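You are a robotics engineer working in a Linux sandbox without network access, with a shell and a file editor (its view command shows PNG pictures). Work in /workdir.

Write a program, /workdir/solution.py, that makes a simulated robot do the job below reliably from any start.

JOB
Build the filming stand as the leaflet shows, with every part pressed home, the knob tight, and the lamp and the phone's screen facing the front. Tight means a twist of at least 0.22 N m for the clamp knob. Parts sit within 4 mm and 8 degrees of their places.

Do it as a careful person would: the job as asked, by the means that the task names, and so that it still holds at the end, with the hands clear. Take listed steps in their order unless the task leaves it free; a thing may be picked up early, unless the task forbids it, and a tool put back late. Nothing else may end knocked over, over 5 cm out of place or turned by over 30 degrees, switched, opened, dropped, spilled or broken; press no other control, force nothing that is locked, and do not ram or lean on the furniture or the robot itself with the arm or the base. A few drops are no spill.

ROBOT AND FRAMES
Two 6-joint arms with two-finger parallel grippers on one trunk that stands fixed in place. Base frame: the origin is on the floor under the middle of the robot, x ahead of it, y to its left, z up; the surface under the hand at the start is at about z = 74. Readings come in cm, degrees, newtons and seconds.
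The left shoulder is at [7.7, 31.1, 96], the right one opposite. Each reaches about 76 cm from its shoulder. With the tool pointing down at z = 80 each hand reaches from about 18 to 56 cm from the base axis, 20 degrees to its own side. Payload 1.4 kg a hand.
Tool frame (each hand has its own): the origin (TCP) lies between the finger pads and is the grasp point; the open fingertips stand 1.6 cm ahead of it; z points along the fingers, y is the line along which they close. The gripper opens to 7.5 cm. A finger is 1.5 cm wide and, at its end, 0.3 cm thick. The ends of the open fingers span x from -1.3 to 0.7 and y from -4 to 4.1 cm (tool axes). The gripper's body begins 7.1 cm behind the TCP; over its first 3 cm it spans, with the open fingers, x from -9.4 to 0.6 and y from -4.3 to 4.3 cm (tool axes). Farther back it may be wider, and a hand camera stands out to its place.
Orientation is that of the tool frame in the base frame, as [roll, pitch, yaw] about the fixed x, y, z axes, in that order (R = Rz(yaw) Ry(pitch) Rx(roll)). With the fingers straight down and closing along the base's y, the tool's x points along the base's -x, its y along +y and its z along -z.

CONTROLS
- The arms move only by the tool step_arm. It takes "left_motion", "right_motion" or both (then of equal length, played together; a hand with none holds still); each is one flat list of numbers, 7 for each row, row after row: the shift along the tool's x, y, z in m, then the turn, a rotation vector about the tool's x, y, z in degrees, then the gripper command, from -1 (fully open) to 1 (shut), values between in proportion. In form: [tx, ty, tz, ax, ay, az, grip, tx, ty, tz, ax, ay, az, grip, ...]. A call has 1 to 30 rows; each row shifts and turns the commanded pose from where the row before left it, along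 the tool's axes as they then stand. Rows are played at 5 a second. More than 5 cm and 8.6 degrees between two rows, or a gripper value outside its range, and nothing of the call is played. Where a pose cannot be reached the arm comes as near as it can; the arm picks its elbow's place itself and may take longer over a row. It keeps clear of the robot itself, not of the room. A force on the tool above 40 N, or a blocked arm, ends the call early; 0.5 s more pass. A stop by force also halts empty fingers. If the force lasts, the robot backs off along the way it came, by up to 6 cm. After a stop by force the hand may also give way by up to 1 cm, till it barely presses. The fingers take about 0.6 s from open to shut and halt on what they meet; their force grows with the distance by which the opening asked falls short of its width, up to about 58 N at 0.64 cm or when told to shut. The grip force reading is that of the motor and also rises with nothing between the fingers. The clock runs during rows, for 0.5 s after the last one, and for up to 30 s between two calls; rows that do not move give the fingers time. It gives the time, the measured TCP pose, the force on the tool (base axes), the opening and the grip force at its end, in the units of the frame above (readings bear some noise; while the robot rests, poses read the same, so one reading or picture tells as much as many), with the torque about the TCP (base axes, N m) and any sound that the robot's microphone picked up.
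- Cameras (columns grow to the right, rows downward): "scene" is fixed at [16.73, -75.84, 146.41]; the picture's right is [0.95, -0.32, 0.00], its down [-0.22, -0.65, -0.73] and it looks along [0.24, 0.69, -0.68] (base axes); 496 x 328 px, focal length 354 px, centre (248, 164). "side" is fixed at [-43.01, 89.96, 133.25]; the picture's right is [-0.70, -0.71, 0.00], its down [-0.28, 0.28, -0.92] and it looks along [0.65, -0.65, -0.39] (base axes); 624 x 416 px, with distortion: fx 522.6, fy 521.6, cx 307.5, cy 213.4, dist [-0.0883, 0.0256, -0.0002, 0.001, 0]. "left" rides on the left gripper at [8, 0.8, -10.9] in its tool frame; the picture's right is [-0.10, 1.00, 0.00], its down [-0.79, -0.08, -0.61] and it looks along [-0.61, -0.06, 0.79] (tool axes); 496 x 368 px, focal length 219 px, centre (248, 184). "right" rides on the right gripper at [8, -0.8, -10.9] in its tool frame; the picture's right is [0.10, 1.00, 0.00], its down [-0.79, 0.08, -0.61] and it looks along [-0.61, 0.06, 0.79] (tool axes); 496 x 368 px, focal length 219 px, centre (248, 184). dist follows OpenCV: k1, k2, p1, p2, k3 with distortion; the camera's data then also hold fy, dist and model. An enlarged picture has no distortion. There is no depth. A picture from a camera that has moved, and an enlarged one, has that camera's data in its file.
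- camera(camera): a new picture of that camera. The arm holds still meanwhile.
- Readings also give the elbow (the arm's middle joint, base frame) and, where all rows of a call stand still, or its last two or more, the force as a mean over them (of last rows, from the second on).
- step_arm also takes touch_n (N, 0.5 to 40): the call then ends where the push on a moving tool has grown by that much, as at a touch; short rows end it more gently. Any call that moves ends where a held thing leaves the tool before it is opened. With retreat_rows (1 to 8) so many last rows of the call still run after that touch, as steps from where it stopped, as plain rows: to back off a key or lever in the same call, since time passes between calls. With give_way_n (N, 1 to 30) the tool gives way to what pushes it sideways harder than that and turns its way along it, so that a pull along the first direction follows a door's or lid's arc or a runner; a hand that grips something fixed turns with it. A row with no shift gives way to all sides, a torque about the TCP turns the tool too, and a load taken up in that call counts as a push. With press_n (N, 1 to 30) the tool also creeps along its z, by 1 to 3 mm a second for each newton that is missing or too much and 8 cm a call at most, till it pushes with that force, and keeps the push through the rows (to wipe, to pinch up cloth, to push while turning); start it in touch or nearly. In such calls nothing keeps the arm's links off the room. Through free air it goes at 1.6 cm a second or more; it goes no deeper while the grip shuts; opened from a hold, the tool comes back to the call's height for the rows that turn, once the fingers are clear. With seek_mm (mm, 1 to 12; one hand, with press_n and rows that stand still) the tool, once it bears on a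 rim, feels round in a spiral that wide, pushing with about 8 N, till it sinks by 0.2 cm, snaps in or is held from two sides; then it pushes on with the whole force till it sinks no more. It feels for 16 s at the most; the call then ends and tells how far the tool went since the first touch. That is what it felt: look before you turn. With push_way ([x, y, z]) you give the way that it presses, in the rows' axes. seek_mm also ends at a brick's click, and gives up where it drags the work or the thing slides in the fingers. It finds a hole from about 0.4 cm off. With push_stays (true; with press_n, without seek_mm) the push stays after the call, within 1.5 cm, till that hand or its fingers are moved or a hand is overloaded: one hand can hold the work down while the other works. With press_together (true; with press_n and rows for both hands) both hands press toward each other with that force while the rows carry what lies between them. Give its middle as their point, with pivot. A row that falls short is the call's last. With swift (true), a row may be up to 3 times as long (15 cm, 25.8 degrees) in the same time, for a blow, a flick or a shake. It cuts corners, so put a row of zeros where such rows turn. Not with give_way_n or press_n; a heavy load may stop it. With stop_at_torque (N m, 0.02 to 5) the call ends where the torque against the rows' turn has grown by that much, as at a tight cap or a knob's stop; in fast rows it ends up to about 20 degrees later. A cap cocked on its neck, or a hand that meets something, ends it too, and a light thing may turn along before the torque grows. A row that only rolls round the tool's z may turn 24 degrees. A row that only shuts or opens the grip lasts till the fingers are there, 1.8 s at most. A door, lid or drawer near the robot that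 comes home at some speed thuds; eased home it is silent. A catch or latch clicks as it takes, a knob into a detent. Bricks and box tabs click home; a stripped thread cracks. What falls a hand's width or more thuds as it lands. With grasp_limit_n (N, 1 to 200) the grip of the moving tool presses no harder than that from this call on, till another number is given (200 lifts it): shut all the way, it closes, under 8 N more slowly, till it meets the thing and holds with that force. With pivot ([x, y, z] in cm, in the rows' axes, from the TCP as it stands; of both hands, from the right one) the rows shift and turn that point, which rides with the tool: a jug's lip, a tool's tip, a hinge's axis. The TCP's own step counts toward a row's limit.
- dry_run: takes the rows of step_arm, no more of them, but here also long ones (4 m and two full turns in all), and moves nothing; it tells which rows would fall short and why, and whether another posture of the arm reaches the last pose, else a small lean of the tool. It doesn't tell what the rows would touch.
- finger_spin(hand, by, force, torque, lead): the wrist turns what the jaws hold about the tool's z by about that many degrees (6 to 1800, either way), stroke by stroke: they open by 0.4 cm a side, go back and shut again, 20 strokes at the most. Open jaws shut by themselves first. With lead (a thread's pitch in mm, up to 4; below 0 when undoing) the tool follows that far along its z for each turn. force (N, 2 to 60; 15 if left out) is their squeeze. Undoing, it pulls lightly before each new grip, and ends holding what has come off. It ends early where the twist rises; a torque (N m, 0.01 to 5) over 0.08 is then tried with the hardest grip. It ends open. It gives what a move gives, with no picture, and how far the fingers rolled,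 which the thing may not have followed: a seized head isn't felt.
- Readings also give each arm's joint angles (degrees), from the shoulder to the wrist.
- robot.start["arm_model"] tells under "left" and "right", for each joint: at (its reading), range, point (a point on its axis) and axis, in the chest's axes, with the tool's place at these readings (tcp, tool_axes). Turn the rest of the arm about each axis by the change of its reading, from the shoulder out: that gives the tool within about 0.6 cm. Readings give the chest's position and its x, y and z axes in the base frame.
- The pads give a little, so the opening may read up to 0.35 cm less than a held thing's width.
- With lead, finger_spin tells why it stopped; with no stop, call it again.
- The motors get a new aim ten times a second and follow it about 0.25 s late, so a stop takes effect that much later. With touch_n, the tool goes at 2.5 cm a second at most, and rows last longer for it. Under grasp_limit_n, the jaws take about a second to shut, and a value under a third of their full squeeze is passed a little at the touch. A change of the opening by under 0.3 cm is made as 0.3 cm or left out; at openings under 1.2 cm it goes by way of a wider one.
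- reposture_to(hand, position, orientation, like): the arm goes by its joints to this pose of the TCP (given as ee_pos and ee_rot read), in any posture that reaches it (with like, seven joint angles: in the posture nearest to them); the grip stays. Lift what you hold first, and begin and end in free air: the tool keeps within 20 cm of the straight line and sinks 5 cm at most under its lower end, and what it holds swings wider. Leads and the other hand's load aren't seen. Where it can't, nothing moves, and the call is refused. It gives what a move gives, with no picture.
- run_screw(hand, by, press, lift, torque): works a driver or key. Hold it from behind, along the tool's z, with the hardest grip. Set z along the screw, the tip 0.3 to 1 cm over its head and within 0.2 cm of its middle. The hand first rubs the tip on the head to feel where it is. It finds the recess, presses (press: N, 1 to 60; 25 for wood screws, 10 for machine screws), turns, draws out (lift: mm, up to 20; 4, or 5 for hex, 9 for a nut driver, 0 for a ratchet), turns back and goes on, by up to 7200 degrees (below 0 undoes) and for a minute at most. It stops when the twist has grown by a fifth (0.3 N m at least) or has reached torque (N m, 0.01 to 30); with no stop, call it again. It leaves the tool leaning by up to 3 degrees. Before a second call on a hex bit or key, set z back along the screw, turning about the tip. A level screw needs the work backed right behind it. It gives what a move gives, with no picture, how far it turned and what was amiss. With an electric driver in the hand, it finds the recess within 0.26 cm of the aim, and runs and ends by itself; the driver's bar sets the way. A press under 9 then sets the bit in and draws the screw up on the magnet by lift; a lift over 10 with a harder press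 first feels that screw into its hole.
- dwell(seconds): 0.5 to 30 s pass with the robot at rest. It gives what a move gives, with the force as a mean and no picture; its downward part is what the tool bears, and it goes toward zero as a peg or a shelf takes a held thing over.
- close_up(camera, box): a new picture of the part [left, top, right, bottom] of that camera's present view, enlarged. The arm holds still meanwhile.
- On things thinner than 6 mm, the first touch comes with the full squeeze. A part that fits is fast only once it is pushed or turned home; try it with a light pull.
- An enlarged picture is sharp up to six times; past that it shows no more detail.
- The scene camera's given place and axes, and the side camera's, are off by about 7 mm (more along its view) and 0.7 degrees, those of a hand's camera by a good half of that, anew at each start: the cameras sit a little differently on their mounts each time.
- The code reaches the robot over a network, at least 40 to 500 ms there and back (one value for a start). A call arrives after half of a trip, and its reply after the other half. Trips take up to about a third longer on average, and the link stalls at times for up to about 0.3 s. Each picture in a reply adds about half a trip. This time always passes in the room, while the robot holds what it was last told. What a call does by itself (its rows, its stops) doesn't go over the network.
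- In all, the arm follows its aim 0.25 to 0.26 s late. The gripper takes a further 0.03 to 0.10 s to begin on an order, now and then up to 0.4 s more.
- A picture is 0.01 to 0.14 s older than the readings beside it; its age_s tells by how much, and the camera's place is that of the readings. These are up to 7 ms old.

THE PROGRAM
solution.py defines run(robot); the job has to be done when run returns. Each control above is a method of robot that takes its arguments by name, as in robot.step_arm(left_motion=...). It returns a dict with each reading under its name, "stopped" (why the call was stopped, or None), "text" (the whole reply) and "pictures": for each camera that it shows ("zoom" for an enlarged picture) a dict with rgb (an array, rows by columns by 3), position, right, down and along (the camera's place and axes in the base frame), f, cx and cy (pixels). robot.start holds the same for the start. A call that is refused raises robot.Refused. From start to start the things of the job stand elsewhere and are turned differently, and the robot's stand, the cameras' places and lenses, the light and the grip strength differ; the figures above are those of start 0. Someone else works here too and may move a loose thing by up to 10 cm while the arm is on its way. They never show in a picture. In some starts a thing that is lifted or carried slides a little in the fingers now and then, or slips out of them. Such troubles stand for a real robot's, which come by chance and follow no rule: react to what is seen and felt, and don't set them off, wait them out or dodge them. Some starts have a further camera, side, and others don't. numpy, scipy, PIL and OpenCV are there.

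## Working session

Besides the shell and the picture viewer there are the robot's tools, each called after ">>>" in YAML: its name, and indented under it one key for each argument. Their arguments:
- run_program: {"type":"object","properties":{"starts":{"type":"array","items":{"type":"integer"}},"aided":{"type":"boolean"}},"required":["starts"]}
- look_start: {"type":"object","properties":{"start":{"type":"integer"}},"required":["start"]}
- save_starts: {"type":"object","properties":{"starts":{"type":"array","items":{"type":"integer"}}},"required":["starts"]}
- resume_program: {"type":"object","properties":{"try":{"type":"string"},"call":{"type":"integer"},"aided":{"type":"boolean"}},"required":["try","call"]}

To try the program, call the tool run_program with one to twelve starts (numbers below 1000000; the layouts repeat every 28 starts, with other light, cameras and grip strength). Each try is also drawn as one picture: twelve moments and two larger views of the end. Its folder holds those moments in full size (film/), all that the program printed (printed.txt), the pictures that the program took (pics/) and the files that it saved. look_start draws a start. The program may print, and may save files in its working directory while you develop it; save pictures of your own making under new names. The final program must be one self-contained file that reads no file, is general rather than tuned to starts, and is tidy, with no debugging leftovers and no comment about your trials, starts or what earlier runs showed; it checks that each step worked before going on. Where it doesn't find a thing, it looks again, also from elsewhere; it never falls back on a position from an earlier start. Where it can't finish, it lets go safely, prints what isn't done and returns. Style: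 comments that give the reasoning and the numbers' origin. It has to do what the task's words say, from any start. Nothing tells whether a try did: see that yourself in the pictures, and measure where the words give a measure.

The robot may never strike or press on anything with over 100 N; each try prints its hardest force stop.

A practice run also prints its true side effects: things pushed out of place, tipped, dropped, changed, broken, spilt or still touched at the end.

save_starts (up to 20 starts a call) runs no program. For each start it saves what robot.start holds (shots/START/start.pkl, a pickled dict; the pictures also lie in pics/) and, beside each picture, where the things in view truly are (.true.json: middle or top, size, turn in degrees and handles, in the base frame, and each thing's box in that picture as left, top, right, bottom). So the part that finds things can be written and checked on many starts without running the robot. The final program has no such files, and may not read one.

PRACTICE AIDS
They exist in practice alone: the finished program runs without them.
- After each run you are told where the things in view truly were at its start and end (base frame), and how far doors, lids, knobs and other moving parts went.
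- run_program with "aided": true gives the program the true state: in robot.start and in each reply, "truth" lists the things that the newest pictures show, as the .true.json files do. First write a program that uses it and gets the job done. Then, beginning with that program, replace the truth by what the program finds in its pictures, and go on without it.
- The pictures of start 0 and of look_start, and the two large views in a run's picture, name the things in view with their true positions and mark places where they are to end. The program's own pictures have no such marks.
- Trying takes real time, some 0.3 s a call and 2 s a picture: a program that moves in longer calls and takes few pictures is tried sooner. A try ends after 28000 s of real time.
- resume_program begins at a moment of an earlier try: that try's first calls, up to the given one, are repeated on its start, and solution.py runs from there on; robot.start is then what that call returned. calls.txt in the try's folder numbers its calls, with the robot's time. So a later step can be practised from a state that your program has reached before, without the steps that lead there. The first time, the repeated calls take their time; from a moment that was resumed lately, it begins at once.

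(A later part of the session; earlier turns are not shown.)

```bash
cd /workdir && cat src/f_arm.py src/g_bench.py
```

```text
from e_belief import *

# --------------------------------------------------------------------------------------
# One arm. Its joints are springs with dry friction, so it is commanded joint by joint: a
# moving joint is led by its friction, and a force is asked for as a stretch of the springs.
# The figures are per joint, measured by moving the arm to and fro and pressing on the table.
# --------------------------------------------------------------------------------------
FRICTION = np.array([0.38, 0.38, 0.38, 0.6, 0.62, 0.6])  # degrees of stretch at which an unloaded joint slips
STIFFNESS = np.radians([80, 80, 80, 10, 10, 10])         # N m for each degree of stretch
FLEX = np.array([0, 0.05, 0.02, 0.5, 0.7, 0.45])         # unread degrees for each N m of load
BACKLASH = np.array([0.16, 0.06, 0.02, 0.045, 0.05, 0.04])
WOBBLE = np.eye(6) * 0.1 ** 2                            # what these leave unexplained
WIDEST = 7.5


class Trouble(Exception):
    """A step did not go as planned."""


def camera_pose(picture):
    u, _, v = np.linalg.svd(np.array([picture["right"], picture["down"], picture["along"]]).T)
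    return pose(u @ v, picture["position"])


class Arm:
    """Also the frame of its tool. Joint angles are always those that the motors read."""

    def __init__(self, robot, side, room):
        self.robot, self.side, self.belief = robot, side, room.belief
        self.offsets = self.belief.add(np.diag([0.4, 0.5, 0.5, 2.5, 1.0, 1.8]) ** 2)
        self.flex = self.belief.add(np.diag(0.3 * FLEX + 0.01) ** 2)
        self.wobble = self.belief.add(WOBBLE)
        self.root = Frame(room, shift(*foot(side)), spread(1.0, 0.3, 0.4, 0.4, 0.7, 0.1))
        self.load, self.opening, self.slack, self.heard = None, WIDEST, np.zeros(6), []
        self.q = inverse(self._read_pose(robot.start), side)
        self.take(robot.start)
        self.mount = inv(self._read_pose(robot.start)) @ camera_pose(robot.start["pictures"][side])
        self.eye = Frame(self, self.mount, spread(0.4, 0.3, 0.45, 0.3, 0.3, 0.3))
        self.aim = None  # the commanded joint angles, while they are known

    # ---- where the arm truly is

    def _weight(self, q):
        return gravity_torques(chain(q, self.side), self.load.kind.mass if self.load else 0.0)

    def _error(self, q):
        x = self.belief.x
        return x[self.offsets] + x[self.wobble] + (FLEX + x[self.flex]) * self._weight(q) - self.slack

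    def frames(self, q):
        return self.root.T @ shift(*-foot(self.side)) @ chain(q + self._error(q), self.side)

    def joints(self, T, rough=False):
        """The readings at which the tool truly has this pose (or each of many)."""
        q = inverse(shift(*foot(self.side)) @ inv(self.root.T) @ T, self.side)
        return q - (self.belief.x[self.offsets] if rough else self._error(q))

    @property
    def T(self):
        key = self.q.tobytes(), self.slack.tobytes(), self.belief.x[:self.root.slot.stop].tobytes(), self.load
        if getattr(self, "_key", None) != key:
            self._key, self._frames = key, self.frames(self.q)
        return self._frames[6]

    def jacobian(self, point):
        H, J = self.root.jacobian(point), joint_twists(self.frames(self.q), point)
        H[:, self.offsets], H[:, self.wobble], H[:, self.flex] = J, J, J * self._weight(self.q)
        return H

    # ---- readings

    def _read_pose(self, reply):
        return euler_pose(reply[self.side + "_ee_pos"], reply[self.side + "_ee_rot"])

    def take(self, reply, way=()):
        self.reply, self.width = reply, reply[self.side + "_width"]
        if "heard" in reply:
            self.heard.append(str(reply["heard"]))
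        self.moved_to(self._read_pose(reply), way)

    def moved_to(self, read_pose, way=()):
        """Note new readings; the way there tells on which side of its backlash each joint lies."""
        q = inverse(read_pose, self.side)
        self.slack = np.clip(self.slack + q - self.q, -BACKLASH, BACKLASH)
        for passed in way:
            self.slack = np.where(np.abs(q - passed) > 0.8, BACKLASH * np.sign(q - passed), self.slack)
        self.belief.fade(self.wobble, math.exp(-norm(q - self.q) / 40), WOBBLE)
        self.q = q

    # ---- commands

    def resync(self):
        """Make the command known again, and free of any push, by commanding the pose that is read."""
        T = forward(self.rest(self.q), self.side)
        try:
            self.take(self.robot.reposture_to(hand=self.side, position=T[:3, 3].tolist(), orientation=euler_angles(T).tolist()))
            self.aim = inverse(T, self.side)
        except self.robot.Refused:
            self.aim = self.rest(self.q)

    def rest(self, q, force=(0, 0, 0)):
        """The command under which the arm stays at q, bears its load and exerts a force at the TCP."""
        frames = chain(q, self.side)
        weight = 9.81 * self.load.kind.mass if self.load else 0.0
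        return q + torques(frames, frames[..., 6, :3, 3], np.asarray(force) + weight * Z) / STIFFNESS

    def friction(self, q):
        """The stretch that keeps each joint sliding; it grows by an eighth of the joint's load."""
        return FRICTION + np.abs(self._weight(q)) / 8 / STIFFNESS

    def play(self, aims, **options):
        """Command these joint angles, one row each. False if the robot stopped short."""
        if self.aim is None:
            self.resync()
        poses = forward(np.vstack([self.aim, aims]), self.side)
        steps = []
        for A, B in zip(poses, poses[1:]):
            far, angle = apart(A, B)
            between_rows = slide(A, B, max(1, math.ceil(max(far / 4.8, angle / 8.3))))
            steps += list(inv(between_rows[:-1]) @ between_rows[1:])
        grip = 1 - 2 * self.opening / WIDEST
        rows = [[*D[:3, 3] / 100, *np.degrees(rotvec(D[:3, :3])), grip] for D in steps]
        way = [self.q] + list(aims[:-3])
        for first in range(0, len(rows), 30):
            reply = self.robot.step_arm(**{self.side + "_motion": np.ravel(rows[first:first + 30]).tolist()}, **options)
            self.take(reply, way if first + 30 >= len(rows) else ())
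            if reply["stopped"] or any("out of reach" in key for key in reply):
                self.aim = self.q if "now the measured one" in str(reply["stopped"]) else None
                return False
        self.aim = None if "press_n" in options else np.array(aims[-1])
        return True

    def follow(self, way, speed=1.0, force=(0, 0, 0), **options):
        """Go through joint waypoints, easing in and out; at speed 1 a row is 3.5 cm or 6 degrees."""
        way = np.vstack([self.q, way])
        poses = forward(way, self.side)
        lengths = [max(far / 3.5, angle / 6, np.abs(b - a).max() / 6) + 1e-6
                   for a, b, A, B in zip(way, way[1:], poses, poses[1:]) for far, angle in [apart(A, B)]]
        marks, stops = np.r_[0, np.cumsum(lengths)], [0.0]
        while stops[-1] < marks[-1]:
            done = stops[-1]
            stops.append(done + min(speed, 0.25 + 0.6 * done, 0.08 + 0.4 * (marks[-1] - done)))
        Q = np.array([np.interp(stops, marks, joint) for joint in way.T]).T
        # A joint is led only while it has further to go than its shortest slip.
        pace = np.diff(Q, axis=0)
        lead = self.friction(Q[1:]) * np.sign(pace) * (np.abs(pace) > 0.01) * (np.ptp(Q, axis=0) > 0.25)
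        return self.play(self.rest(Q[1:], force) + lead, **options)

    def line(self, T, speed=0.4, **options):
        """Take the tool to a pose on a straight line."""
        return self.follow(self.joints(slide(self.T, T, 1 + int(apart(self.T, T)[0]))[1:]), speed, **options)

    def settle(self, T, point, allowed, tries=6):
        """Bring the tool to a pose. allowed: the covariance of a harmless error about the point.

        A joint slips by no less than 0.3 degrees and stops some 0.12 degrees from its aim, so
        each try moves only those few joints that promise the smallest error.
        """
        weights = inv(np.linalg.cholesky(allowed))
        boost = np.zeros(6)
        for _ in range(tries + 1):
            error = weights @ lever(point - self.T[:3, 3]) @ between(self.T, T)
            if norm(error) < 1 or _ == tries:
                break
            J = weights @ joint_twists(self.frames(self.q), point)
            best = norm(error) ** 2, np.zeros(6)
            for chosen in map(np.array, itertools.product((0, 1), repeat=6)):
                step = np.linalg.solve((J * chosen).T @ (J * chosen) + 0.01 * np.eye(6), (J * chosen).T @ error)
                step = np.sign(step) * np.maximum(np.abs(step), 0.3) * chosen
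                left = norm(J @ step - error) ** 2 + ((0.12 * J * chosen) ** 2).sum()
                best = min(best, (left, step), key=lambda option: option[0])
            step, before = best[1], self.q
            if not step.any():
                break
            self.play([self.rest(self.q + step) + np.sign(step) * (self.friction(self.q) + boost)] * 2)
            boost = np.where((step != 0) & (np.abs(self.q - before) < 0.1), boost + 0.22, 0)
        return norm(error)

    def grip(self, opening):
        """Work the fingers, and wait until they are there or bear on something."""
        self.opening = float(np.clip(opening, 0, WIDEST))
        for _ in range(4):
            self.play([self.rest(self.q)])
            if abs(self.width - self.opening) < 0.3 or self.width > self.opening and self.reply[self.side + "_gripper_force"] > 20:
                break
from f_arm import *

# --------------------------------------------------------------------------------------
# The workplace as a whole: looking at things, and finding a free way among them.
# --------------------------------------------------------------------------------------
SLIP = spread(0.5, 0.05, 0.5, 2, 9, 2)  # how a thing may slide between the pads, in the tool's axes
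NUDGE = spread(0.8, 0.8, 0, 0, 0, 8)    # how a thing may be pushed about on the table
ATTITUDES = np.array([turn(Y, -outward) @ turn(X, sideways) @ turn(Z, yaw) @ turn(Y, 180) for outward in range(-30, 61, 10)
                      for sideways in range(-40, 41, 20) for yaw in range(-90, 91, 30)])


class Bench:
    def __init__(self, robot):
        self.robot, self.room, self.things = robot, Room(), []
        self.belief, self.reserved, self.unseen, self.greys = self.room.belief, [], [], {}
        self.arms = {side: Arm(robot, side, self.room) for side in SIDES}
        self.lenses = robot.start["pictures"]
        self.eyes = {name: self.arms[name].eye if name in SIDES else
                     Frame(self.room, camera_pose(picture), spread(0.9, 0.9, 0.9, 0.9, 0.9, 0.9))
                     for name, picture in self.lenses.items()}

    def add(self, kind, T, cov):
        self.things.append(Thing(kind, self.room, T, cov))
        return self.things[-1]

    @property
    def board(self):
        return next(t for t in self.things if t.kind is WORK_BOARD)

    def all(self, kind):
        return [t for t in self.things if t.kind is kind]

    def standing(self):
        return [t for t in self.things if not isinstance(t.parent, Arm)]

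    def on_table(self, points):
        """Roughly: the table goes on for 20 cm round the board, but for 4 cm only at the robot's side."""
        if not self.all(WORK_BOARD):
            return (np.abs(points[..., :2] - (48, 0)) < (34, 68)).all(-1)
        return (np.abs(apply(inv(self.board.T), points)[..., :2] - (0, 5)) < (62, 30)).all(-1)

    def lay(self, thing):
        """A thing lies loose from now on. What lies on the board goes along if the board is pushed."""
        on_board = (np.abs(apply(inv(self.board.T), thing.middle)[:2]) < (42, 17.5)).all()
        thing.hand_to(self.board if on_board else self.room)

    def loose(self, thing):
        return thing.parent in (self.room, self.board)

    def rides_on(self, thing, other):
        return isinstance(thing, Thing) and (thing.parent is other or self.rides_on(thing.parent, other))

    def other(self, arm):
        return next(a for a in self.arms.values() if a is not arm)

    # ---- looking

    def view(self, name, picture):
        """Wrap a picture with its camera and with what the robot hides in it."""
        arm = self.arms.get(name)
        if arm:
            arm.moved_to(camera_pose(picture) @ inv(arm.mount))
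        covers = [(hand_outline(round(a.width, 1), a is not arm), inv(self.eyes[name].T) @ a.T) for a in self.arms.values()]
        balls = [ball for a in self.arms.values() if a is not arm
                 for ball in zip(arm_balls(a.frames(a.q))[:LINK_BALLS], BALL_RADII)]
        view = View(picture, self.eyes[name].T, covers, balls)
        view.eye, view.name = self.eyes[name], name
        return view

    def picture(self, name, points=None, margin=1.0):
        """A new picture, enlarged round some points with a margin in cm."""
        lens = View(self.lenses[name], self.eyes[name].T)
        if points is None:
            half, middle = lens.size / 2, lens.size / 2
        else:
            pixels = np.clip(lens.project(points), 0, lens.size)
            near = max(np.linalg.norm(points - lens.camera[:3, 3], axis=1).min(), 5)
            half = np.ptp(pixels, axis=0) / 2 + margin * lens.f / near
            # An enlarged picture is sharp up to six times.
            half = lens.size / 2 * np.clip((half / (lens.size / 2)).max(), 1 / 6, 1)
            middle = np.clip((pixels.min(0) + pixels.max(0)) / 2, half, lens.size - half)
        corners = [int(round(v)) for v in (*(middle - half), *(middle + half))]
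        return self.view(name, self.robot.close_up(camera=name, box=corners)["pictures"]["zoom"])

    def keep(self, view):
        """Pin a view's camera to the room, so that the view stays of use after the arm has moved on."""
        view.eye = Frame(view.eye, np.eye(4), np.zeros((6, 6)))
        view.eye.hand_to(self.room)
        return view

    def hiders(self, *but):
        return [(t.kind.body, t.T) for t in self.things if t not in but and t.kind is not WORK_BOARD]

    def observe(self, view, thing, least=0.35, jump=None):
        """Fit a thing in a view and, if enough of its edges are there, believe it. Returns the fit.

        jump: the covariance of a slip or a push that the thing may or may not have had.
        """
        T, view.camera = thing.T, view.eye.T
        H = thing.jacobian(T[:3, 3]) - view.eye.jacobian(T[:3, 3])
        # However sharp the picture, the shapes and the lens are true to 0.15 mm across, 0.4 % in range.
        # The shape of squashed foam is ten times less sure.
        sight = thing.middle - view.camera[:3, 3]
        floor = spread(0.015, 0.015, 0.015, 0.15, 0.15, 0.15)
        floor[:3, :3] += (0.004 if thing.shape is thing.kind.shape else 0.04) ** 2 * np.outer(sight, sight)
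        prior = self.belief.covariance(H) + floor
        others = [(t.shape, t.T) for t in self.things if t is not thing and t.kind is not WORK_BOARD]
        result = fit([view], [(thing.shape, np.eye(4))], T, prior, others)
        if jump is not None:
            wider = prior + turned(thing.parent.T) @ jump @ turned(thing.parent.T).T
            moved = max((fit([view], [(thing.shape, np.eye(4))], T, wider, others, start, wide=start is None)
                         for start in (result.T, None, None)), key=lambda option: option.support)
            change = between(T, moved.T)
            surprise = change @ inv(prior + moved.cov) @ change
            if moved.support >= least and (moved.support > result.support + 0.07 or
                                           moved.support > result.support - 0.02 and surprise > 25):
                thing.loosen(jump)
                result, prior = moved, wider
        if result.support >= least:
            self.believe(H, T, prior, result, floor)
        return result

    def believe(self, H, T, prior, result, floor):
        self.belief.update(H, result.information, (result.information + inv(prior)) @ between(T, result.T), floor)

    def rests_like(self, thing, T):
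        """A thing has come to rest with the height and the lean of this pose."""
        goal = nudge(thing.T, np.r_[0, 0, T[2, 3] - thing.T[2, 3], rotvec(swing(thing.T[:3, :3] @ T[2, :3], Z)[:3, :3])])
        information = inv(spread(1e3, 1e3, 0.02, 0.1, 0.1, 1e4))
        self.belief.update(thing.jacobian(thing.T[:3, 3]), information, information @ between(thing.T, goal), 0)

    def calibrate_eye(self, arm):
        """Find where the hand's camera truly sits, from the fingers in its picture."""
        fingers = Shape(finger(1, arm.width) + finger(-1, arm.width))
        view = self.picture(arm.side, apply(arm.T, fingers.corners[fingers.corners[:, 2] > -2]), 1.5)
        view.covers = []
        T = arm.T
        H = arm.jacobian(T[:3, 3]) - arm.eye.jacobian(T[:3, 3])
        floor = spread(0.03, 0.02, 0.05, 0.3, 0.3, 0.3)
        prior = self.belief.covariance(H) + floor
        result = fit([view], [(fingers, np.eye(4))], T, prior)
        if result.support > 0.4:
            self.believe(H, T, prior, result, floor)
        return result

    # ---- clearance

    def obstacles(self, *but):
        return [(t.kind.body, t.T) for t in self.standing() if t not in but] + self.unseen

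    def gaps(self, points, radii, obstacles, table=True):
        """For each row of balls: the least distance to the table and the obstacles, up to 4 cm."""
        gap = np.minimum((points[..., 2] - radii - TABLE).min(-1), 4.0) if table else np.full(len(points), 4.0)
        low, high = points.min(-2), points.max(-2)
        for shape, T in obstacles:
            corners = apply(T, shape.corners)
            lower, upper = corners.min(0) - 4 - radii.max(), corners.max(0) + 4 + radii.max()
            rows = np.flatnonzero(((high > lower) & (low < upper)).all(-1))
            row, ball = np.nonzero(((points[rows] > lower) & (points[rows] < upper)).all(-1))
            if len(row):
                np.minimum.at(gap, rows[row], shape.distance(apply(inv(T), points[rows[row], ball])) - radii[ball])
        return gap

    def hand_gaps(self, tools, opening, obstacles):
        return self.gaps(apply(tools, hand_points(opening)), HAND[:, 3], obstacles + [(TRUNK, np.eye(4))])

    def thing_gaps(self, kind, poses, obstacles):
        return self.gaps(apply(poses, kind.probes), np.zeros(len(kind.probes)), obstacles)

    def arm_gaps(self, arm, frames, obstacles, other=True):
        """The links against the things and the trunk, and the whole arm against the other arm."""
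        balls = arm_balls(frames)
        gap = np.minimum(self.gaps(balls[:, :LINK_BALLS], BALL_RADII[:LINK_BALLS], obstacles),
                         (TRUNK.distance(balls[:, 6:LINK_BALLS]) - BALL_RADII[6:LINK_BALLS]).min(-1) + 1)
        if other:
            theirs = arm_balls(self.other(arm).frames(self.other(arm).q))
            apart_by = np.linalg.norm(balls[:, :, None] - theirs, axis=-1) - BALL_RADII[:, None] - BALL_RADII
            gap = np.minimum(gap, apart_by.min((1, 2)) - 3)
        return gap

    def clearance(self, arm, Q, other=True):
        frames = arm.frames(Q)
        obstacles = self.obstacles() + [(t.kind.body, t.T) for t in self.things if other and t.parent is self.other(arm)]
        gap = np.minimum(self.arm_gaps(arm, frames, obstacles, other),
                         self.hand_gaps(frames[:, 6], max(arm.width, arm.opening), obstacles))
        if arm.load:
            gap = np.minimum(gap, self.thing_gaps(arm.load.kind, frames[:, 6] @ arm.load.local, obstacles))
        return gap

    # ---- going places

    def route(self, arm, goal):
        """Joint waypoints to the goal that keep 2 cm clear, or near the ends as clear as these are."""
        ends = np.array([arm.q, goal])
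        tools, end_gaps = arm.frames(ends)[:, 6], self.clearance(arm, ends)

        def lifted(end, height):
            return np.clip(arm.joints(shift(z=max(0, height - tools[end, 2, 3])) @ tools[end]), LOW + 1, HIGH - 1)

        def candidates():
            yield []
            for rise in (3, 6, 9, 13, 17, 22):
                height = tools[:, 2, 3].min() + rise
                yield [lifted(0, height), lifted(1, height)]
            for rise in (2, 5, 9):
                height = tools[:, 2, 3].max() + rise
                yield [lifted(0, height), lifted(1, height)]
            for attempt in range(120):
                up = [lifted(end, tools[end, 2, 3] + RANDOM.uniform(0, 14)) for end in (0, 1)]
                via = (up[0] + up[1]) / 2 + (RANDOM.normal(size=6) * (8, 8, 10, 15, 10, 25) - (0, 8, 5, 0, 0, 0)) * (0.4 + attempt / 70)
                yield [up[0], np.clip(via, LOW + 1, HIGH - 1), up[1]]

        best = -np.inf, None
        for vias in candidates():
            way = np.array([arm.q, *vias, goal])
            marks = np.r_[0, np.cumsum(np.abs(np.diff(way, axis=0)) @ (0.7, 0.6, 0.6, 0.4, 0.3, 0.15) + 1e-6)]
            stops = np.linspace(0, marks[-1], 3 + int(marks[-1] / 2))
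            Q = np.array([np.interp(stops, marks, joint) for joint in way.T]).T
            needed = np.minimum(2.0, np.minimum(end_gaps[0] + 0.08 * stops, end_gaps[1] + 0.08 * stops[::-1]) - 0.25)
            spare = (self.clearance(arm, Q) - needed).min()
            if spare >= 0:
                return Q[1:]
            best = max(best, (spare, Q[1:]), key=lambda option: option[0])
        if best[0] < -1.0:
            raise Trouble(f"no free way for the {arm.side} arm")
        return best[1]

    def go(self, arm, T, speed=1.0):
        goal = arm.joints(T)
        if leeway(goal) < -1:
            raise Trouble(f"out of the {arm.side} arm's reach")
        if not arm.follow(self.route(arm, goal), speed):
            raise Trouble(f"the {arm.side} arm was stopped on its way")

    def park(self, arm):
        """Out to the arm's own side and a little back, where it is in the way of neither the other arm nor the cameras."""
        T = shift(*foot(arm.side)) @ turn(Z, 105 * SIDES[arm.side]) @ shift(19, 0, 4) @ turn(Y, 180)
        if apart(arm.T, T)[0] > 4:
            self.go(arm, T)

    def go_look(self, point, distance, arms=None, avoid=()):
        """Bring a hand's camera over a point, with a clear sight that is unlike those from the eyes to avoid."""
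        options = []
        for arm in arms or self.arms.values():
            # The fingers fill the lower half of the picture, so the point goes into the upper half.
            sight = apply(arm.eye.local, distance * unit(Z - 0.38 * Y))
            tools = shift(*point) @ turn(Z, heading(point - foot(arm.side))) @ ATTITUDES @ shift(*-sight)
            Q, rays = arm.joints(tools, True), unit(apply(tools, arm.eye.local[None, :3, 3])[:, 0] - point)
            cost = 10 * (1 - rays[:, 2]) + 5 / np.maximum(leeway(Q), 1) + np.abs(Q - arm.q).max(1) / 100
            for eye in avoid:
                cost += 6 * np.clip((rays @ unit(eye - point) - 0.85) / 0.15, 0, 1)
            good = np.flatnonzero(leeway(Q) > 3)
            options += [(cost[i], arm, tools[i], rays[i]) for i in good[self.clearance(arm, Q[good], False) > 2]]
        for _, arm, T, ray in sorted(options, key=lambda option: option[0]):
            line = point + np.outer(np.arange(5, distance - 5), ray)
            if self.gaps(line[None], np.zeros(len(line)), self.hiders())[0] > 0.7:
                self.park(self.other(arm))
                self.go(arm, T)
                return arm
        raise Trouble("no place to look from")
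```

```bash
cd /workdir && cat src/h_plan.py
```

```text
from g_bench import *

# --------------------------------------------------------------------------------------
# Choosing how to take a thing up, and how to get it from there into a grasp that suits its
# goal: directly, by passing it to the other hand, or by putting it down somewhere handier.
# Costs are plain numbers: about 1 for an easy move, infinite if blocked or out of reach.
# --------------------------------------------------------------------------------------
BACK, STAND_OFF = 3.5, 9.0  # a hand comes in and leaves along its fingers from this far: at the table, at the other hand
REGRASP, PASS, PUT = 2.5, 1.5, 5.0


class Holds:
    """Tool poses in a thing's frame, each with the width that it grips and a cost."""

    def __init__(self, poses, widths, costs):
        self.poses, self.widths, self.costs = np.array(poses), np.array(widths), np.array(costs, float)

    def __getitem__(self, index):
        return Holds(self.poses[index], self.widths[index], self.costs[index])

    def __len__(self):
        return len(self.poses)

    def costing(self, costs):
        return Holds(self.poses, self.widths, costs)

    def varied(self, count, kind):
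        """Indices of the cheapest few that are unlike each other."""
        order, chosen = np.argsort(self.costs)[:np.isfinite(self.costs).sum()], []
        marks = apply(self.poses, np.array([(0, 0, 0), (0, 0, -4), (3, 0, 0)]))
        while len(order) and len(chosen) < count:
            chosen.append(order[0])
            twins = apply(kind.symmetries, marks[order[0]])
            order = order[np.linalg.norm(marks[order, None] - twins, axis=-1).max(2).min(1) > 0.9]
        return np.array(chosen, int)


@functools.lru_cache(None)
def all_holds(kind):
    """The holds at which only the pads touch a thing."""
    found = []
    for (middle, axis, width, cost), way, angle in itertools.product(kind.grips, (1, -1), range(0, 360, 5)):
        G = shift(*middle) @ swing(Y, way * axis) @ turn(Y, angle) @ shift(z=-PAD)
        points = apply(G @ np.array([shift(z=z) for z in (0.2, -1, -2.5)]), hand_points(width + 0.3))
        if (kind.body.distance(points) - HAND[:, 3]).min() > 0:
            found.append((G, width, cost))
    return Holds(*zip(*found))


def skewed_holds(kind, T, arm):
    """Pinches at a slant to a thing's faces, within an arm's reach. Pads hold up to some 45 degrees askew."""
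    count, plain = 30000, all_holds(kind)
    skews = RANDOM.uniform((-32, 0, -46), (32, 0, 46), (count, 3))
    poses = np.tile(np.eye(4), (count, 1, 1))
    poses[:, :3, :3] = rotations(np.radians(skews))
    poses[:, :3, 3] = PAD * Z + RANDOM.normal(size=(count, 3)) * (0.4, 0, 0.4)
    which = RANDOM.integers(len(plain), size=count)
    poses = plain.poses[which] @ poses @ shift(z=-PAD)
    keep = finite(strain(arm, T @ poses, 2.5))[:4000]
    poses, skews = poses[keep], skews[keep]
    # What lies between the pads sets the width. It must be nearly as wide 0.35 cm in from the fingertips.
    x, y, z = np.moveaxis(apply(inv(poses), kind.skin), -1, 0)
    low, high, inner_low, inner_high = (sign * np.where((np.abs(x) < 0.6) & (z < tip), sign * y, -99).max(1)
                                        for tip in (1.35, 1.0) for sign in (-1, 1))
    poses[:, :3, 3] += poses[:, :3, 1] * ((low + high) / 2)[:, None]
    keep = (inner_low < low + 0.22) & (inner_high > high - 0.22) & (high - low > 0.8) & (high - low < 6.6)
    holds = Holds(poses, high - low + 0.1, 4 + np.abs(skews) @ (0.12, 0, 0.06))[keep]
    return holds[(kind.body.distance(apply(holds.poses, hand_points(holds.widths + 0.5))) - HAND[:, 3]).min(1, initial=9) > 0]


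class Goal:
    """A pose in a parent frame, reached from above.

    The thing enters its parent depth above the pose, after passing over a stud of some height.
    It may be let go up to short above the pose. finish: "press", "turn", or "slide" for
    what slides home by its own weight.
    """

    def __init__(self, parent, local, depth=0.0, finish=None, short=0.0, stud=0.0):
        self.parent, self.local, self.depth, self.finish = parent, local, depth, finish
        self.short, self.rise = short, depth + stud + 1.2

    @property
    def T(self):
        return self.parent.T @ self.local


class Pick:
    """An arm, its tool's pose in the thing's frame, the width there and the opening to come in with."""

    def __init__(self, cost, arm, grasp, width, opening, ease=0.0, skewed=False):
        self.cost, self.arm, self.grasp, self.width, self.opening = cost, arm, grasp, width, opening
        self.ease, self.skewed = ease, skewed


class Drop:
    """Where an arm's load is to go: a goal, the thing's turn there, and how far short it is let go."""

    def __init__(self, cost, arm, goal, symmetry=np.eye(4), short=0.0):
        self.cost, self.arm, self.goal, self.symmetry, self.short = cost, arm, goal, symmetry, short

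    @property
    def T(self):
        return self.goal.T @ self.symmetry


def slant(tools):
    return np.degrees(np.arccos(np.clip(-tools[..., 2, 2], -1, 1)))


def wrist_lever(tools):
    """How far to the side of the TCP the wrist stands."""
    return np.linalg.norm(tools[..., :2, 0] * TOOL[0] + tools[..., :2, 2] * TOOL[1], axis=-1)


def strain(arm, tools, rise=0.0, back=BACK, easy_slant=40):
    """The cost of working at each tool pose: more near the joints' limits, and more aslant."""
    room = leeway(arm.joints(tools, True))
    good = (room > 1) & (slant(tools) < 105)
    for T in (tools[good] @ shift(z=-back), shift(z=rise) @ tools[good]):
        room[good] = np.minimum(room[good], leeway(arm.joints(T, True)))
    return np.where(good & (room > 1), 5 / np.maximum(room, 1) + (slant(tools) / easy_slant) ** 2, np.inf)


def finite(costs):
    return np.flatnonzero(np.isfinite(costs))


class Planner:
    def __init__(self, bench):
        self.bench, self.arms = bench, list(bench.arms.values())

    # ---- the cost of one move, for many tool poses at once

    def crowding(self, stations, obstacles):
        """The cost of the hand's nearness to things over some stations (tool poses, openings)."""
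        gap = np.full(len(stations[0][0]), 4.0)
        for tools, openings in stations:
            left = np.flatnonzero(gap > 0.05)
            gap[left] = np.minimum(gap[left], self.bench.hand_gaps(tools[left], openings[left], obstacles))
        return np.where(gap > 0.05, 0.25 / (np.abs(gap) + 0.1), np.inf)

    def reach(self, arm, tools, rise, obstacles):
        costs = strain(arm, tools, rise)
        left = finite(costs)
        costs[left[self.bench.arm_gaps(arm, arm.frames(arm.joints(tools[left], True)), obstacles, False) < 1]] = np.inf
        return costs

    def picking(self, arm, tools, widths, obstacles):
        """The costs of taking a thing up, and the openings to come in with."""
        costs, openings = self.reach(arm, tools, 2.5, obstacles), widths.copy()
        left = finite(costs)
        tools, widths, spares = tools[left], widths[left], np.array([1.2, 0.7, 0.35])
        options = [0.4 / spare + self.crowding([(tools @ shift(z=-back), np.minimum(widths + 2 * spare, WIDEST))
                                                for back in (0, 1.5, BACK)], obstacles) for spare in spares]
        costs[left] += np.min(options, 0) + np.where(np.isfinite(self.crowding([(tools, widths)], obstacles)), 0, np.inf)
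        openings[left] = np.minimum(widths + 2 * spares[np.argmin(options, 0)], WIDEST)
        return costs, openings

    def placing(self, arm, tools, widths, goal, obstacles):
        """The costs of bringing a thing down, and how far short of its place it must be let go."""
        costs = self.reach(arm, tools, goal.rise, obstacles)
        left, extra, shorts = finite(costs), np.full(len(tools), np.inf), np.zeros(len(tools))
        for short in np.linspace(0, goal.short, 1 + math.ceil(goal.short)):
            ends = shift(z=short) @ tools[left]
            stations = [(ends @ shift(z=-back), widths[left] + 0.9) for back in (0, 1.5, BACK)]
            stations += [(shift(z=z) @ ends, widths[left]) for z in np.linspace(0, goal.rise - short, 2 + int(goal.rise / 2.5))]
            extra[left], shorts[left] = short + self.crowding(stations, obstacles), short
            left = left[np.isinf(extra[left])]
        return costs + extra, shorts

    def fitting(self, arm, kind, holds, goal, obstacles):
        """For each hold: the cost of fitting the part with it, the best of its turns, and how far short."""
        tools = (goal.T @ kind.symmetries[:, None] @ holds.poses).reshape(-1, 4, 4)
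        costs = strain(arm, tools, goal.rise) + (slant(tools) / 40) ** 2
        # When there are many holds to judge, every fifth of a round thing's turns is enough.
        rank = costs.reshape(kind.turns, -1).argsort(0).argsort(0).ravel()
        left = finite(np.where(rank % (5 if kind.turns > 4 and len(holds) > 30 else 1) == 0, costs, np.inf))
        costs, shorts = np.full((2, len(tools)), np.inf)
        costs[left], shorts[left] = self.placing(arm, tools[left], np.tile(holds.widths, kind.turns)[left], goal, obstacles)
        costs += (slant(tools) / 40) ** 2 + REGRASP * ((wrist_lever(tools) > 7) & (goal.finish == "press"))
        costs, shorts = costs.reshape(kind.turns, -1), shorts.reshape(kind.turns, -1)
        # The hand's camera should have the mouth well within its picture, which is 40 degrees to either side.
        sight = np.degrees(np.arccos(unit(inv(holds.poses @ arm.mount)[:, :3, 3])[:, 2]))
        askew = np.abs(holds.poses[:, :3, 1] @ np.array([axis for _, axis, _, _ in kind.grips]).T).max(1) < 0.985
        best, rows = costs.argmin(0), np.arange(len(holds))
        return costs[best, rows] + 3 * np.clip((sight - 25) / 10, 0, 1) + 12 * askew, kind.symmetries[best], shorts[best, rows]

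    # ---- from hand to hand

    def clashing(self, gives, takes):
        """For each pair of holds: the cost of the two hands' nearness as one comes in and the other leaves."""
        gap = np.full((len(gives), len(takes)), 4.0)
        gap[gives.poses[:, :3, 2] @ takes.poses[:, :3, 2].T > 0.6] = 0
        for still, moving, table in ((gives, takes, gap), (takes, gives, gap.T)):
            for row, T, width in zip(table, still.poses, still.widths):
                for back in (0, 2, 5):
                    left = np.flatnonzero(row > 0.35)
                    points = apply(inv(T) @ moving.poses[left] @ shift(z=-back), hand_points(np.minimum(moving.widths[left] + 1.6, WIDEST)))
                    row[left] = np.minimum(row[left], self.bench.gaps(points, HAND[:, 3], [(hand_outline(round(width, 1), True), np.eye(4))], False))
        return np.where(gap > 0.35, 0.6 / np.maximum(gap, 0.35), np.inf)

    def passing(self, giver, kind, gives, takes, count):
        """Poses of a thing between the arms, and the costs of passing it there, by pose, giver's hold and taker's hold."""
        poses = np.tile(np.eye(4), (count, 1, 1))
        turns = unit(RANDOM.normal(size=(count, 4)))
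        poses[:, :3, :3] = rotations(unit(turns[:, :3]) * 2 * np.arccos(turns[:, 3:]))
        middles = RANDOM.uniform((27, -24, 84), (48, 6, 102), (count, 3))
        poses[:, :3, 3] = middles - poses[:, :3, :3] @ kind.shape.middle
        a, b = (strain(arm, poses[:, None] @ holds.poses, 0, STAND_OFF, 90)
                for arm, holds in ((giver, gives), (self.bench.other(giver), takes)))
        a += (middles[:, 2:] - 84) / 30
        keep = np.isfinite(a.min(1) + b.min(1))
        return poses[keep], a[keep, :, None] + b[keep, None] + self.clashing(gives, takes) + takes.costs + PASS

    def takes(self, arm, kind, goal, obstacles):
        """The holds in which an arm can fit a part best, in all of the part's turns if these are few."""
        holds = all_holds(kind)
        if kind.turns > 4:
            holds = holds[np.abs(holds.poses[:, 1, 1]) > 0.999]
        holds = holds.costing(holds.costs + self.fitting(arm, kind, holds, goal, obstacles)[0])
        holds = holds[holds.varied(10, kind)]
        turns = kind.symmetries[::1 + kind.turns // 12]
        return Holds((turns[:, None] @ holds.poses).reshape(-1, 4, 4), np.tile(holds.widths, len(turns)), np.tile(holds.costs, len(turns)))

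    def values(self, arm, kind, holds, goal, obstacles):
        """What it costs from each hold on to get the part fitted, by this hand or by the other."""
        values = holds.costs + self.fitting(arm, kind, holds, goal, obstacles)[0]
        if values.min(initial=np.inf) > holds.costs.min(initial=np.inf) + PASS + 4:
            some, takes = holds.varied(20, kind), self.takes(self.bench.other(arm), kind, goal, obstacles)
            if len(some) and len(takes):
                costs = self.passing(arm, kind, holds[some], takes, 900)[1].min((0, 2), initial=np.inf)
                values[some] = np.minimum(values[some], holds.costs[some] + costs)
        return values

    def meeting(self, giver, goal):
        """The best pose in which to pass the load on toward its goal, and the other hand's pick there."""
        bench, taker, kind, obstacles = self.bench, self.bench.other(giver), giver.load.kind, self.bench.obstacles()
        gives, takes = Holds([inv(giver.load.local)], [giver.width + 0.2], [0]), self.takes(taker, kind, goal, obstacles)
        if not len(takes):
            return None, None
        poses, costs = self.passing(giver, kind, gives, takes, 5000)
        j, costs = costs[:, 0].argmin(1), costs[:, 0].min(1)
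        order = np.argsort(costs)[:min(300, np.isfinite(costs).sum())]
        poses, j, costs = poses[order], j[order], costs[order]
        gap, balls = bench.thing_gaps(kind, poses, obstacles), []
        for arm, tools in ((giver, poses @ gives.poses), (taker, poses @ takes.poses[j])):
            for back in (STAND_OFF, 0):
                frames = arm.frames(arm.joints(tools @ shift(z=-back), True))
                gap = np.min([gap, bench.arm_gaps(arm, frames, obstacles, False), bench.hand_gaps(frames[:, 6], WIDEST, obstacles)], 0)
            balls.append(arm_balls(frames))
        # Leaving out the fingers, the arms have to stay as far apart as the robot itself would keep them.
        bodies = np.arange(len(BALL_RADII)) != FINGER_BALL
        apart_by = (np.linalg.norm(balls[0][:, :, None] - balls[1][:, None], axis=-1) - BALL_RADII[:, None] - BALL_RADII)[:, bodies][:, :, bodies]
        costs += np.where((gap > 2) & (apart_by.min((1, 2), initial=9) > -1), 2 / np.maximum(gap, 2), np.inf)
        if np.isinf(costs.min(initial=np.inf)):
            return None, None
        k = costs.argmin()
        return poses[k], Pick(costs[k], taker, takes.poses[j[k]], takes.widths[j[k]], min(takes.widths[j[k]] + 1.6, WIDEST))

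    # ---- whole moves

    def pick(self, thing, goal=None, obstacles=None):
        """The best way to take a thing up, with an eye to its goal; None if there is no way."""
        kind, options = thing.kind, []
        obstacles = obstacles or self.bench.obstacles(thing)
        for skewed, arm in itertools.product((False, True), self.arms):
            if skewed and any(option.ease < 7 and not option.skewed for option in options):
                break
            holds = skewed_holds(kind, thing.T, arm) if skewed else all_holds(kind)
            eases, openings = self.picking(arm, thing.T @ holds.poses, holds.widths, obstacles)
            left = finite(eases)
            left = left[np.argsort((eases + holds.costs)[left])[:150 if skewed else None]]
            costs = (eases + holds.costs)[left]
            if goal and len(left):
                values = self.values(arm, kind, holds[left].costing(costs), goal, obstacles)
                costs = np.minimum(values, costs + PUT + 8) if kind.steady else values
            options += [Pick(cost, arm, holds.poses[i], holds.widths[i], openings[i], eases[i], skewed)
                        for cost, i in zip(costs, left) if cost < np.inf]
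        return min(options, key=lambda option: option.cost, default=None)

    def direct(self, arm, goal):
        """Fitting the load as it is held now."""
        held = Holds([inv(arm.load.local)], [arm.width + 0.2], [0])
        (cost,), (symmetry,), (short,) = self.fitting(arm, arm.load.kind, held, goal, self.bench.obstacles())
        return Drop(cost, arm, goal, symmetry, short)

    def spots(self, kind, obstacles):
        """Poses on the board or just off its ends in which a thing can be put down, and costs: more where it is cramped."""
        board, count = self.bench.board.T, 5000
        poses = np.tile(board, (count, 1, 1))
        poses[:, :3, :3] = rotations(np.outer(RANDOM.uniform(0, 2 * math.pi, count), Z))
        poses[:, :3, 3] = apply(board, RANDOM.uniform((-54, -17.5, 0), (54, 17.5, 0), (count, 3)))
        poses = poses @ np.array(kind.steady)[RANDOM.integers(len(kind.steady), size=count)]
        x, y, _ = np.abs(apply(inv(board) @ poses, kind.body.corners)).T
        poses[:, 2, 3] += (BOARD - TABLE) * (x.max(0) < 42)
        poses = poses[((x.max(0) < 42) | (x.min(0) > 42.5)) & (x.max(0) < 55) & (y.max(0) < 17.5)]
        standing = [(shape, T) for shape, T in obstacles if shape is not WORK_BOARD.body] + self.bench.reserved
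        probes = kind.probes[:60]
        gaps = self.bench.gaps(apply(poses, probes), np.zeros(len(probes)), standing, False)
        return poses[gaps > 1.2], 3 / gaps[gaps > 1.2] - 0.75

    def putting(self, arm, goal=None):
        """Where to put the load down so that it can be taken up again, if there is a goal toward that."""
        bench, kind, obstacles = self.bench, arm.load.kind, self.bench.obstacles()
        grasp, spot = inv(arm.load.local), Goal(bench.room, np.eye(4), short=0.6)
        poses, costs = self.spots(kind, obstacles)

        def turns(poses):
            """Of the thing's symmetries, that which has the hand most upright."""
            return kind.symmetries[(poses[:, 2, :3] @ (kind.symmetries @ grasp)[:, :3, 2].T).argmin(1)]

        costs += strain(arm, poses @ turns(poses) @ grasp, spot.rise) + np.linalg.norm(poses[:, :3, 3] - arm.T[:3, 3], axis=1) / 60
        order = np.argsort(costs)[:min(900, np.isfinite(costs).sum())]
        poses, costs, later = poses[order], costs[order], []
        for taker in self.arms:
            for rest in kind.steady:
                holds = all_holds(kind)
                tools = shift(60, 0, TABLE) @ rest @ holds.poses
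                holds = holds.costing(holds.costs + self.crowding([(tools, np.minimum(holds.widths + 1.1, WIDEST))], []))
                holds = holds[finite(np.where(slant(tools) < 35, holds.costs, np.inf))]
                holds = holds.costing(self.values(taker, kind, holds, goal, obstacles) if goal and len(holds) else holds.costs)
                holds = holds[holds.varied(8, kind)]
                later += [(taker, S @ G, width, cost + np.where(poses[:, 2, :3] @ rest[2, :3] > 0.99, strain(taker, poses @ S @ G, 2.5), np.inf), cost)
                          for G, width, cost in zip(holds.poses, holds.widths, holds.costs) for S in kind.symmetries[::1 + kind.turns // 6]]
        if not later or not len(poses):
            return None
        hopes = np.array([hope for _, _, _, hope, _ in later])
        order = np.argsort(costs + hopes.min(0))[:250]
        poses, costs, hopes = poses[order], costs[order], hopes[:, order]
        placing, shorts = self.placing(arm, poses @ turns(poses) @ grasp, np.full(len(poses), arm.width + 0.2), spot, obstacles)
        costs += placing + 4 * shorts
        onward, ranks = np.full(len(poses), np.inf), hopes.argsort(0).argsort(0)
        for (taker, G, width, hope, cost), hope, rank in zip(later, hopes, ranks):
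            left = finite(np.where(rank < 4, costs + hope, np.inf))
            picks = self.picking(taker, poses[left] @ G, np.full(len(left), width), obstacles + bench.reserved)[0]
            onward[left] = np.minimum(onward[left], picks + cost)
        best = (costs + onward).argmin()
        if np.isfinite(costs[best] + onward[best]):
            return Drop(onward[best] + PUT, arm, Goal(bench.room, poses[best]), turns(poses)[best], shorts[best])

    def pressing(self, thing):
        """The grasp on a seated part that bends the soft wrist least under a push."""
        holds, options = all_holds(thing.kind), []
        for arm in self.arms:
            costs, openings = self.picking(arm, thing.T @ holds.poses, holds.widths, self.bench.obstacles(thing))
            costs += wrist_lever(thing.T @ holds.poses) / 1.5 + np.linalg.norm(apply(holds.poses, PAD * Z[None])[:, 0, :2], axis=1)
            options += [Pick(costs[i], arm, holds.poses[i], holds.widths[i], openings[i]) for i in finite(costs)]
        return min(options, key=lambda option: option.cost, default=None)

    def stroke(self, knob):
        """The arm that can turn the knob furthest in one go, and its tool's poses round the knob, clockwise."""
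        options = []
        for arm, lean in itertools.product(self.arms, (0, 10, -10, 20, -20)):
            circle = np.array([turn(Z, -angle) for angle in range(0, 720, 6)]) @ shift(z=1.3) @ turn(Y, 180 + lean) @ shift(z=-PAD)
            ends = np.flatnonzero(np.r_[True, strain(arm, knob.T @ circle, 1.0) > 1.5, True])
            k = np.diff(ends).argmax()
            options.append((np.diff(ends)[k] - abs(lean), arm, circle[ends[k]:ends[k + 1] - 1]))
        _, arm, poses = max(options, key=lambda option: option[0])
        if len(poses) < 6:
            raise Trouble("no hand can turn the knob")
        return arm, poses

    # ---- the base

    def base_path(self, base):
        """A way to slide the base to a good site, past the blocks and past as many parts as may be.

        There it faces the robot, within 40 cm of the left arm's foot, which can then turn the knob with
        an upright hand. Returns the base's poses, or None if it is well enough where it is, and the
        parts that have to be moved out of its way.
        """
        bench, count = self.bench, 3000
        start = np.r_[apply(base.T, (*SOCKET, 0))[:2], heading(base.T[:, 0])]
        sites = RANDOM.uniform((33, 7, -96), (47, 24, -84), (count, 3))
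        sites[0] = start[0], start[1], (start[2] + 270) % 360 - 270
        far = np.linalg.norm(sites[:, :2] - foot("left")[:2], axis=1)
        cost = ((sites[:, 0] - 38) / 5) ** 2 + ((sites[:, 1] - 13) / 4) ** 2 + ((sites[:, 2] + 90) / 5) ** 2 + 3 * np.maximum(far - 39, 0)
        sites[:, 2] += 360 * np.round((start[2] - sites[:, 2] + RANDOM.uniform(-25, 25, count)) / 360)
        vias = start + (sites - start) * RANDOM.random((count, 3)) + RANDOM.normal(size=(count, 3)) * (4, 4, 0)
        vias[0], cost[0] = start, cost[0] - 1.5
        cost += (np.linalg.norm((vias - start)[:, :2], axis=1) + np.linalg.norm((sites - vias)[:, :2], axis=1)) / 15
        states = np.concatenate([np.linspace(start + 0 * vias, vias, 13), np.linspace(vias, sites, 13)[1:]]).swapaxes(0, 1)
        paths = np.tile(np.eye(4), (count * 25, 1, 1))
        paths[:, :3, :3] = rotations(np.outer(np.radians(states[..., 2]), Z))
        paths[:, :3, 3] = np.c_[states[..., :2].reshape(-1, 2), np.full(len(paths), BOARD)]
        paths = paths.reshape(count, 25, 4, 4) @ shift(*-np.array(SOCKET))
        # It may hang over the board's edge by 2 cm at the site and 4 cm on its way.
        overhang = (np.abs(apply(inv(bench.board.T) @ paths, BASE.body.corners[:8:2])[..., :2]) - (42, 17.5)).max((2, 3))
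        cost += 20 * np.maximum(overhang[:, -1] - 2, 0) + 20 * np.maximum(overhang.max(1) - max(4, overhang[0, 0]), 0)
        best = np.argsort(cost)[:400]
        paths, cost, swept = paths[best], cost[best], {}
        for thing in bench.things:
            if thing.kind not in (BASE, WORK_BOARD):
                gaps = (np.abs(apply(inv(paths) @ thing.T, thing.kind.probes[:70])[..., :2]) - (10, 7)).max(-1).min(-1)
                lack = np.maximum(np.clip(gaps[:, 0] - 0.2, 0.1, 1.2) - gaps.min(1), np.where(best == 0, 0.8, 2) - gaps[:, -1])
                if thing.kind.steady and thing.kind.grips:
                    swept[thing] = lack > 0
                    cost += 1.2 * swept[thing]
                else:
                    cost += 20 * np.maximum(lack, 0)
        k = cost.argmin()
        return paths[k] if best[k] else None, [thing for thing in swept if swept[thing][k]]

    def dragging(self, base, path):
        """The grasp that takes the base furthest along a path at the least strain, and that part of the path."""
        holds, obstacles, options = all_holds(BASE), self.bench.obstacles(base), []
        # The pads creep up the socket meanwhile, so they take a new hold after 18 cm or 90 degrees.
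        path = path[np.cumsum([max(np.divide(apart(A, B), (18, 90))) for A, B in zip([path[0], *path], path)]) < 1]
        for arm in self.arms:
            costs, openings = self.picking(arm, base.T @ holds.poses, holds.widths, obstacles)
            left = finite(costs)
            for i, strains in zip(left, strain(arm, path[:, None] @ holds.poses[left], 1.0).T):
                far = int(np.argmax(np.r_[strains, np.inf] > 4))
                cost = costs[i] + np.max(strains[:far], initial=0) + 3 * (far < len(path)) + 8 * (1 - far / len(path))
                options.append((Pick(cost, arm, holds.poses[i], holds.widths[i], openings[i]), far))
        for pick, far in sorted(options, key=lambda option: option[0].cost):
            if far > 1 and self.bench.hand_gaps(path[:far] @ pick.grasp, pick.width + 1.2, obstacles).min() > 0.5:
                return pick, path[:far]
        raise Trouble("no grasp to slide the base with")


def leaflet(base, placed):
    """The leaflet's steps in their order: each part's kind and its goal. placed: the parts already on."""
    yield REMOTE, Goal(base, shift(*FRAME, 1.2), 0.6, "slide", 0.5)
    yield COLUMN, Goal(base, shift(*SOCKET, 1.2), 2.2, "press")
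    column = placed[COLUMN]
    for k, (kind, direction) in enumerate(((SHORT_ARM, 180), (LONG_ARM, 0), (MEDIUM_ARM, -90))):
        # The column has a collar up to 2.6 cm, a shaft up to 13.8 and a stud of 1.8; sleeves are 1.8 cm high, hubs 2.
        z, squared = 2.6 + 3.8 * k, nearest(column, base.T)
        yield SLEEVE, Goal(column, squared @ shift(z=z), 13.8 - z, "slide", max(0, 9 - z), 1.8)
        yield kind, Goal(column, squared @ shift(z=z + 1.8) @ turn(Z, direction), 12.0 - z, "slide", max(0, 7 - z), 1.8)
    yield KNOB, Goal(column, shift(z=14.0), 1.6, "turn")
    for kind, arm, length in ((CRADLE, MEDIUM_ARM, 8.0), (LAMP, LONG_ARM, 11.5), (MICROPHONE, SHORT_ARM, 7.5)):
        facing = 90 * round(heading((inv(placed[arm].T) @ base.T)[:, 0]) / 90)
        yield kind, Goal(placed[arm], shift(length, 0, 0.6) @ turn(Z, facing), 1.4, "press")
    yield PHONE, Goal(placed[CRADLE], nearest(placed[CRADLE], base.T) @ shift(z=1.75), 1.65, "slide")
    yield WINDSCREEN, Goal(placed[MICROPHONE], shift(z=2.8), 3.3, "press")


def nearest(thing, T):
    """The symmetry of a thing that turns it most like a pose."""
    return min(thing.kind.symmetries, key=lambda S: apart(thing.T @ S, T)[1])
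```

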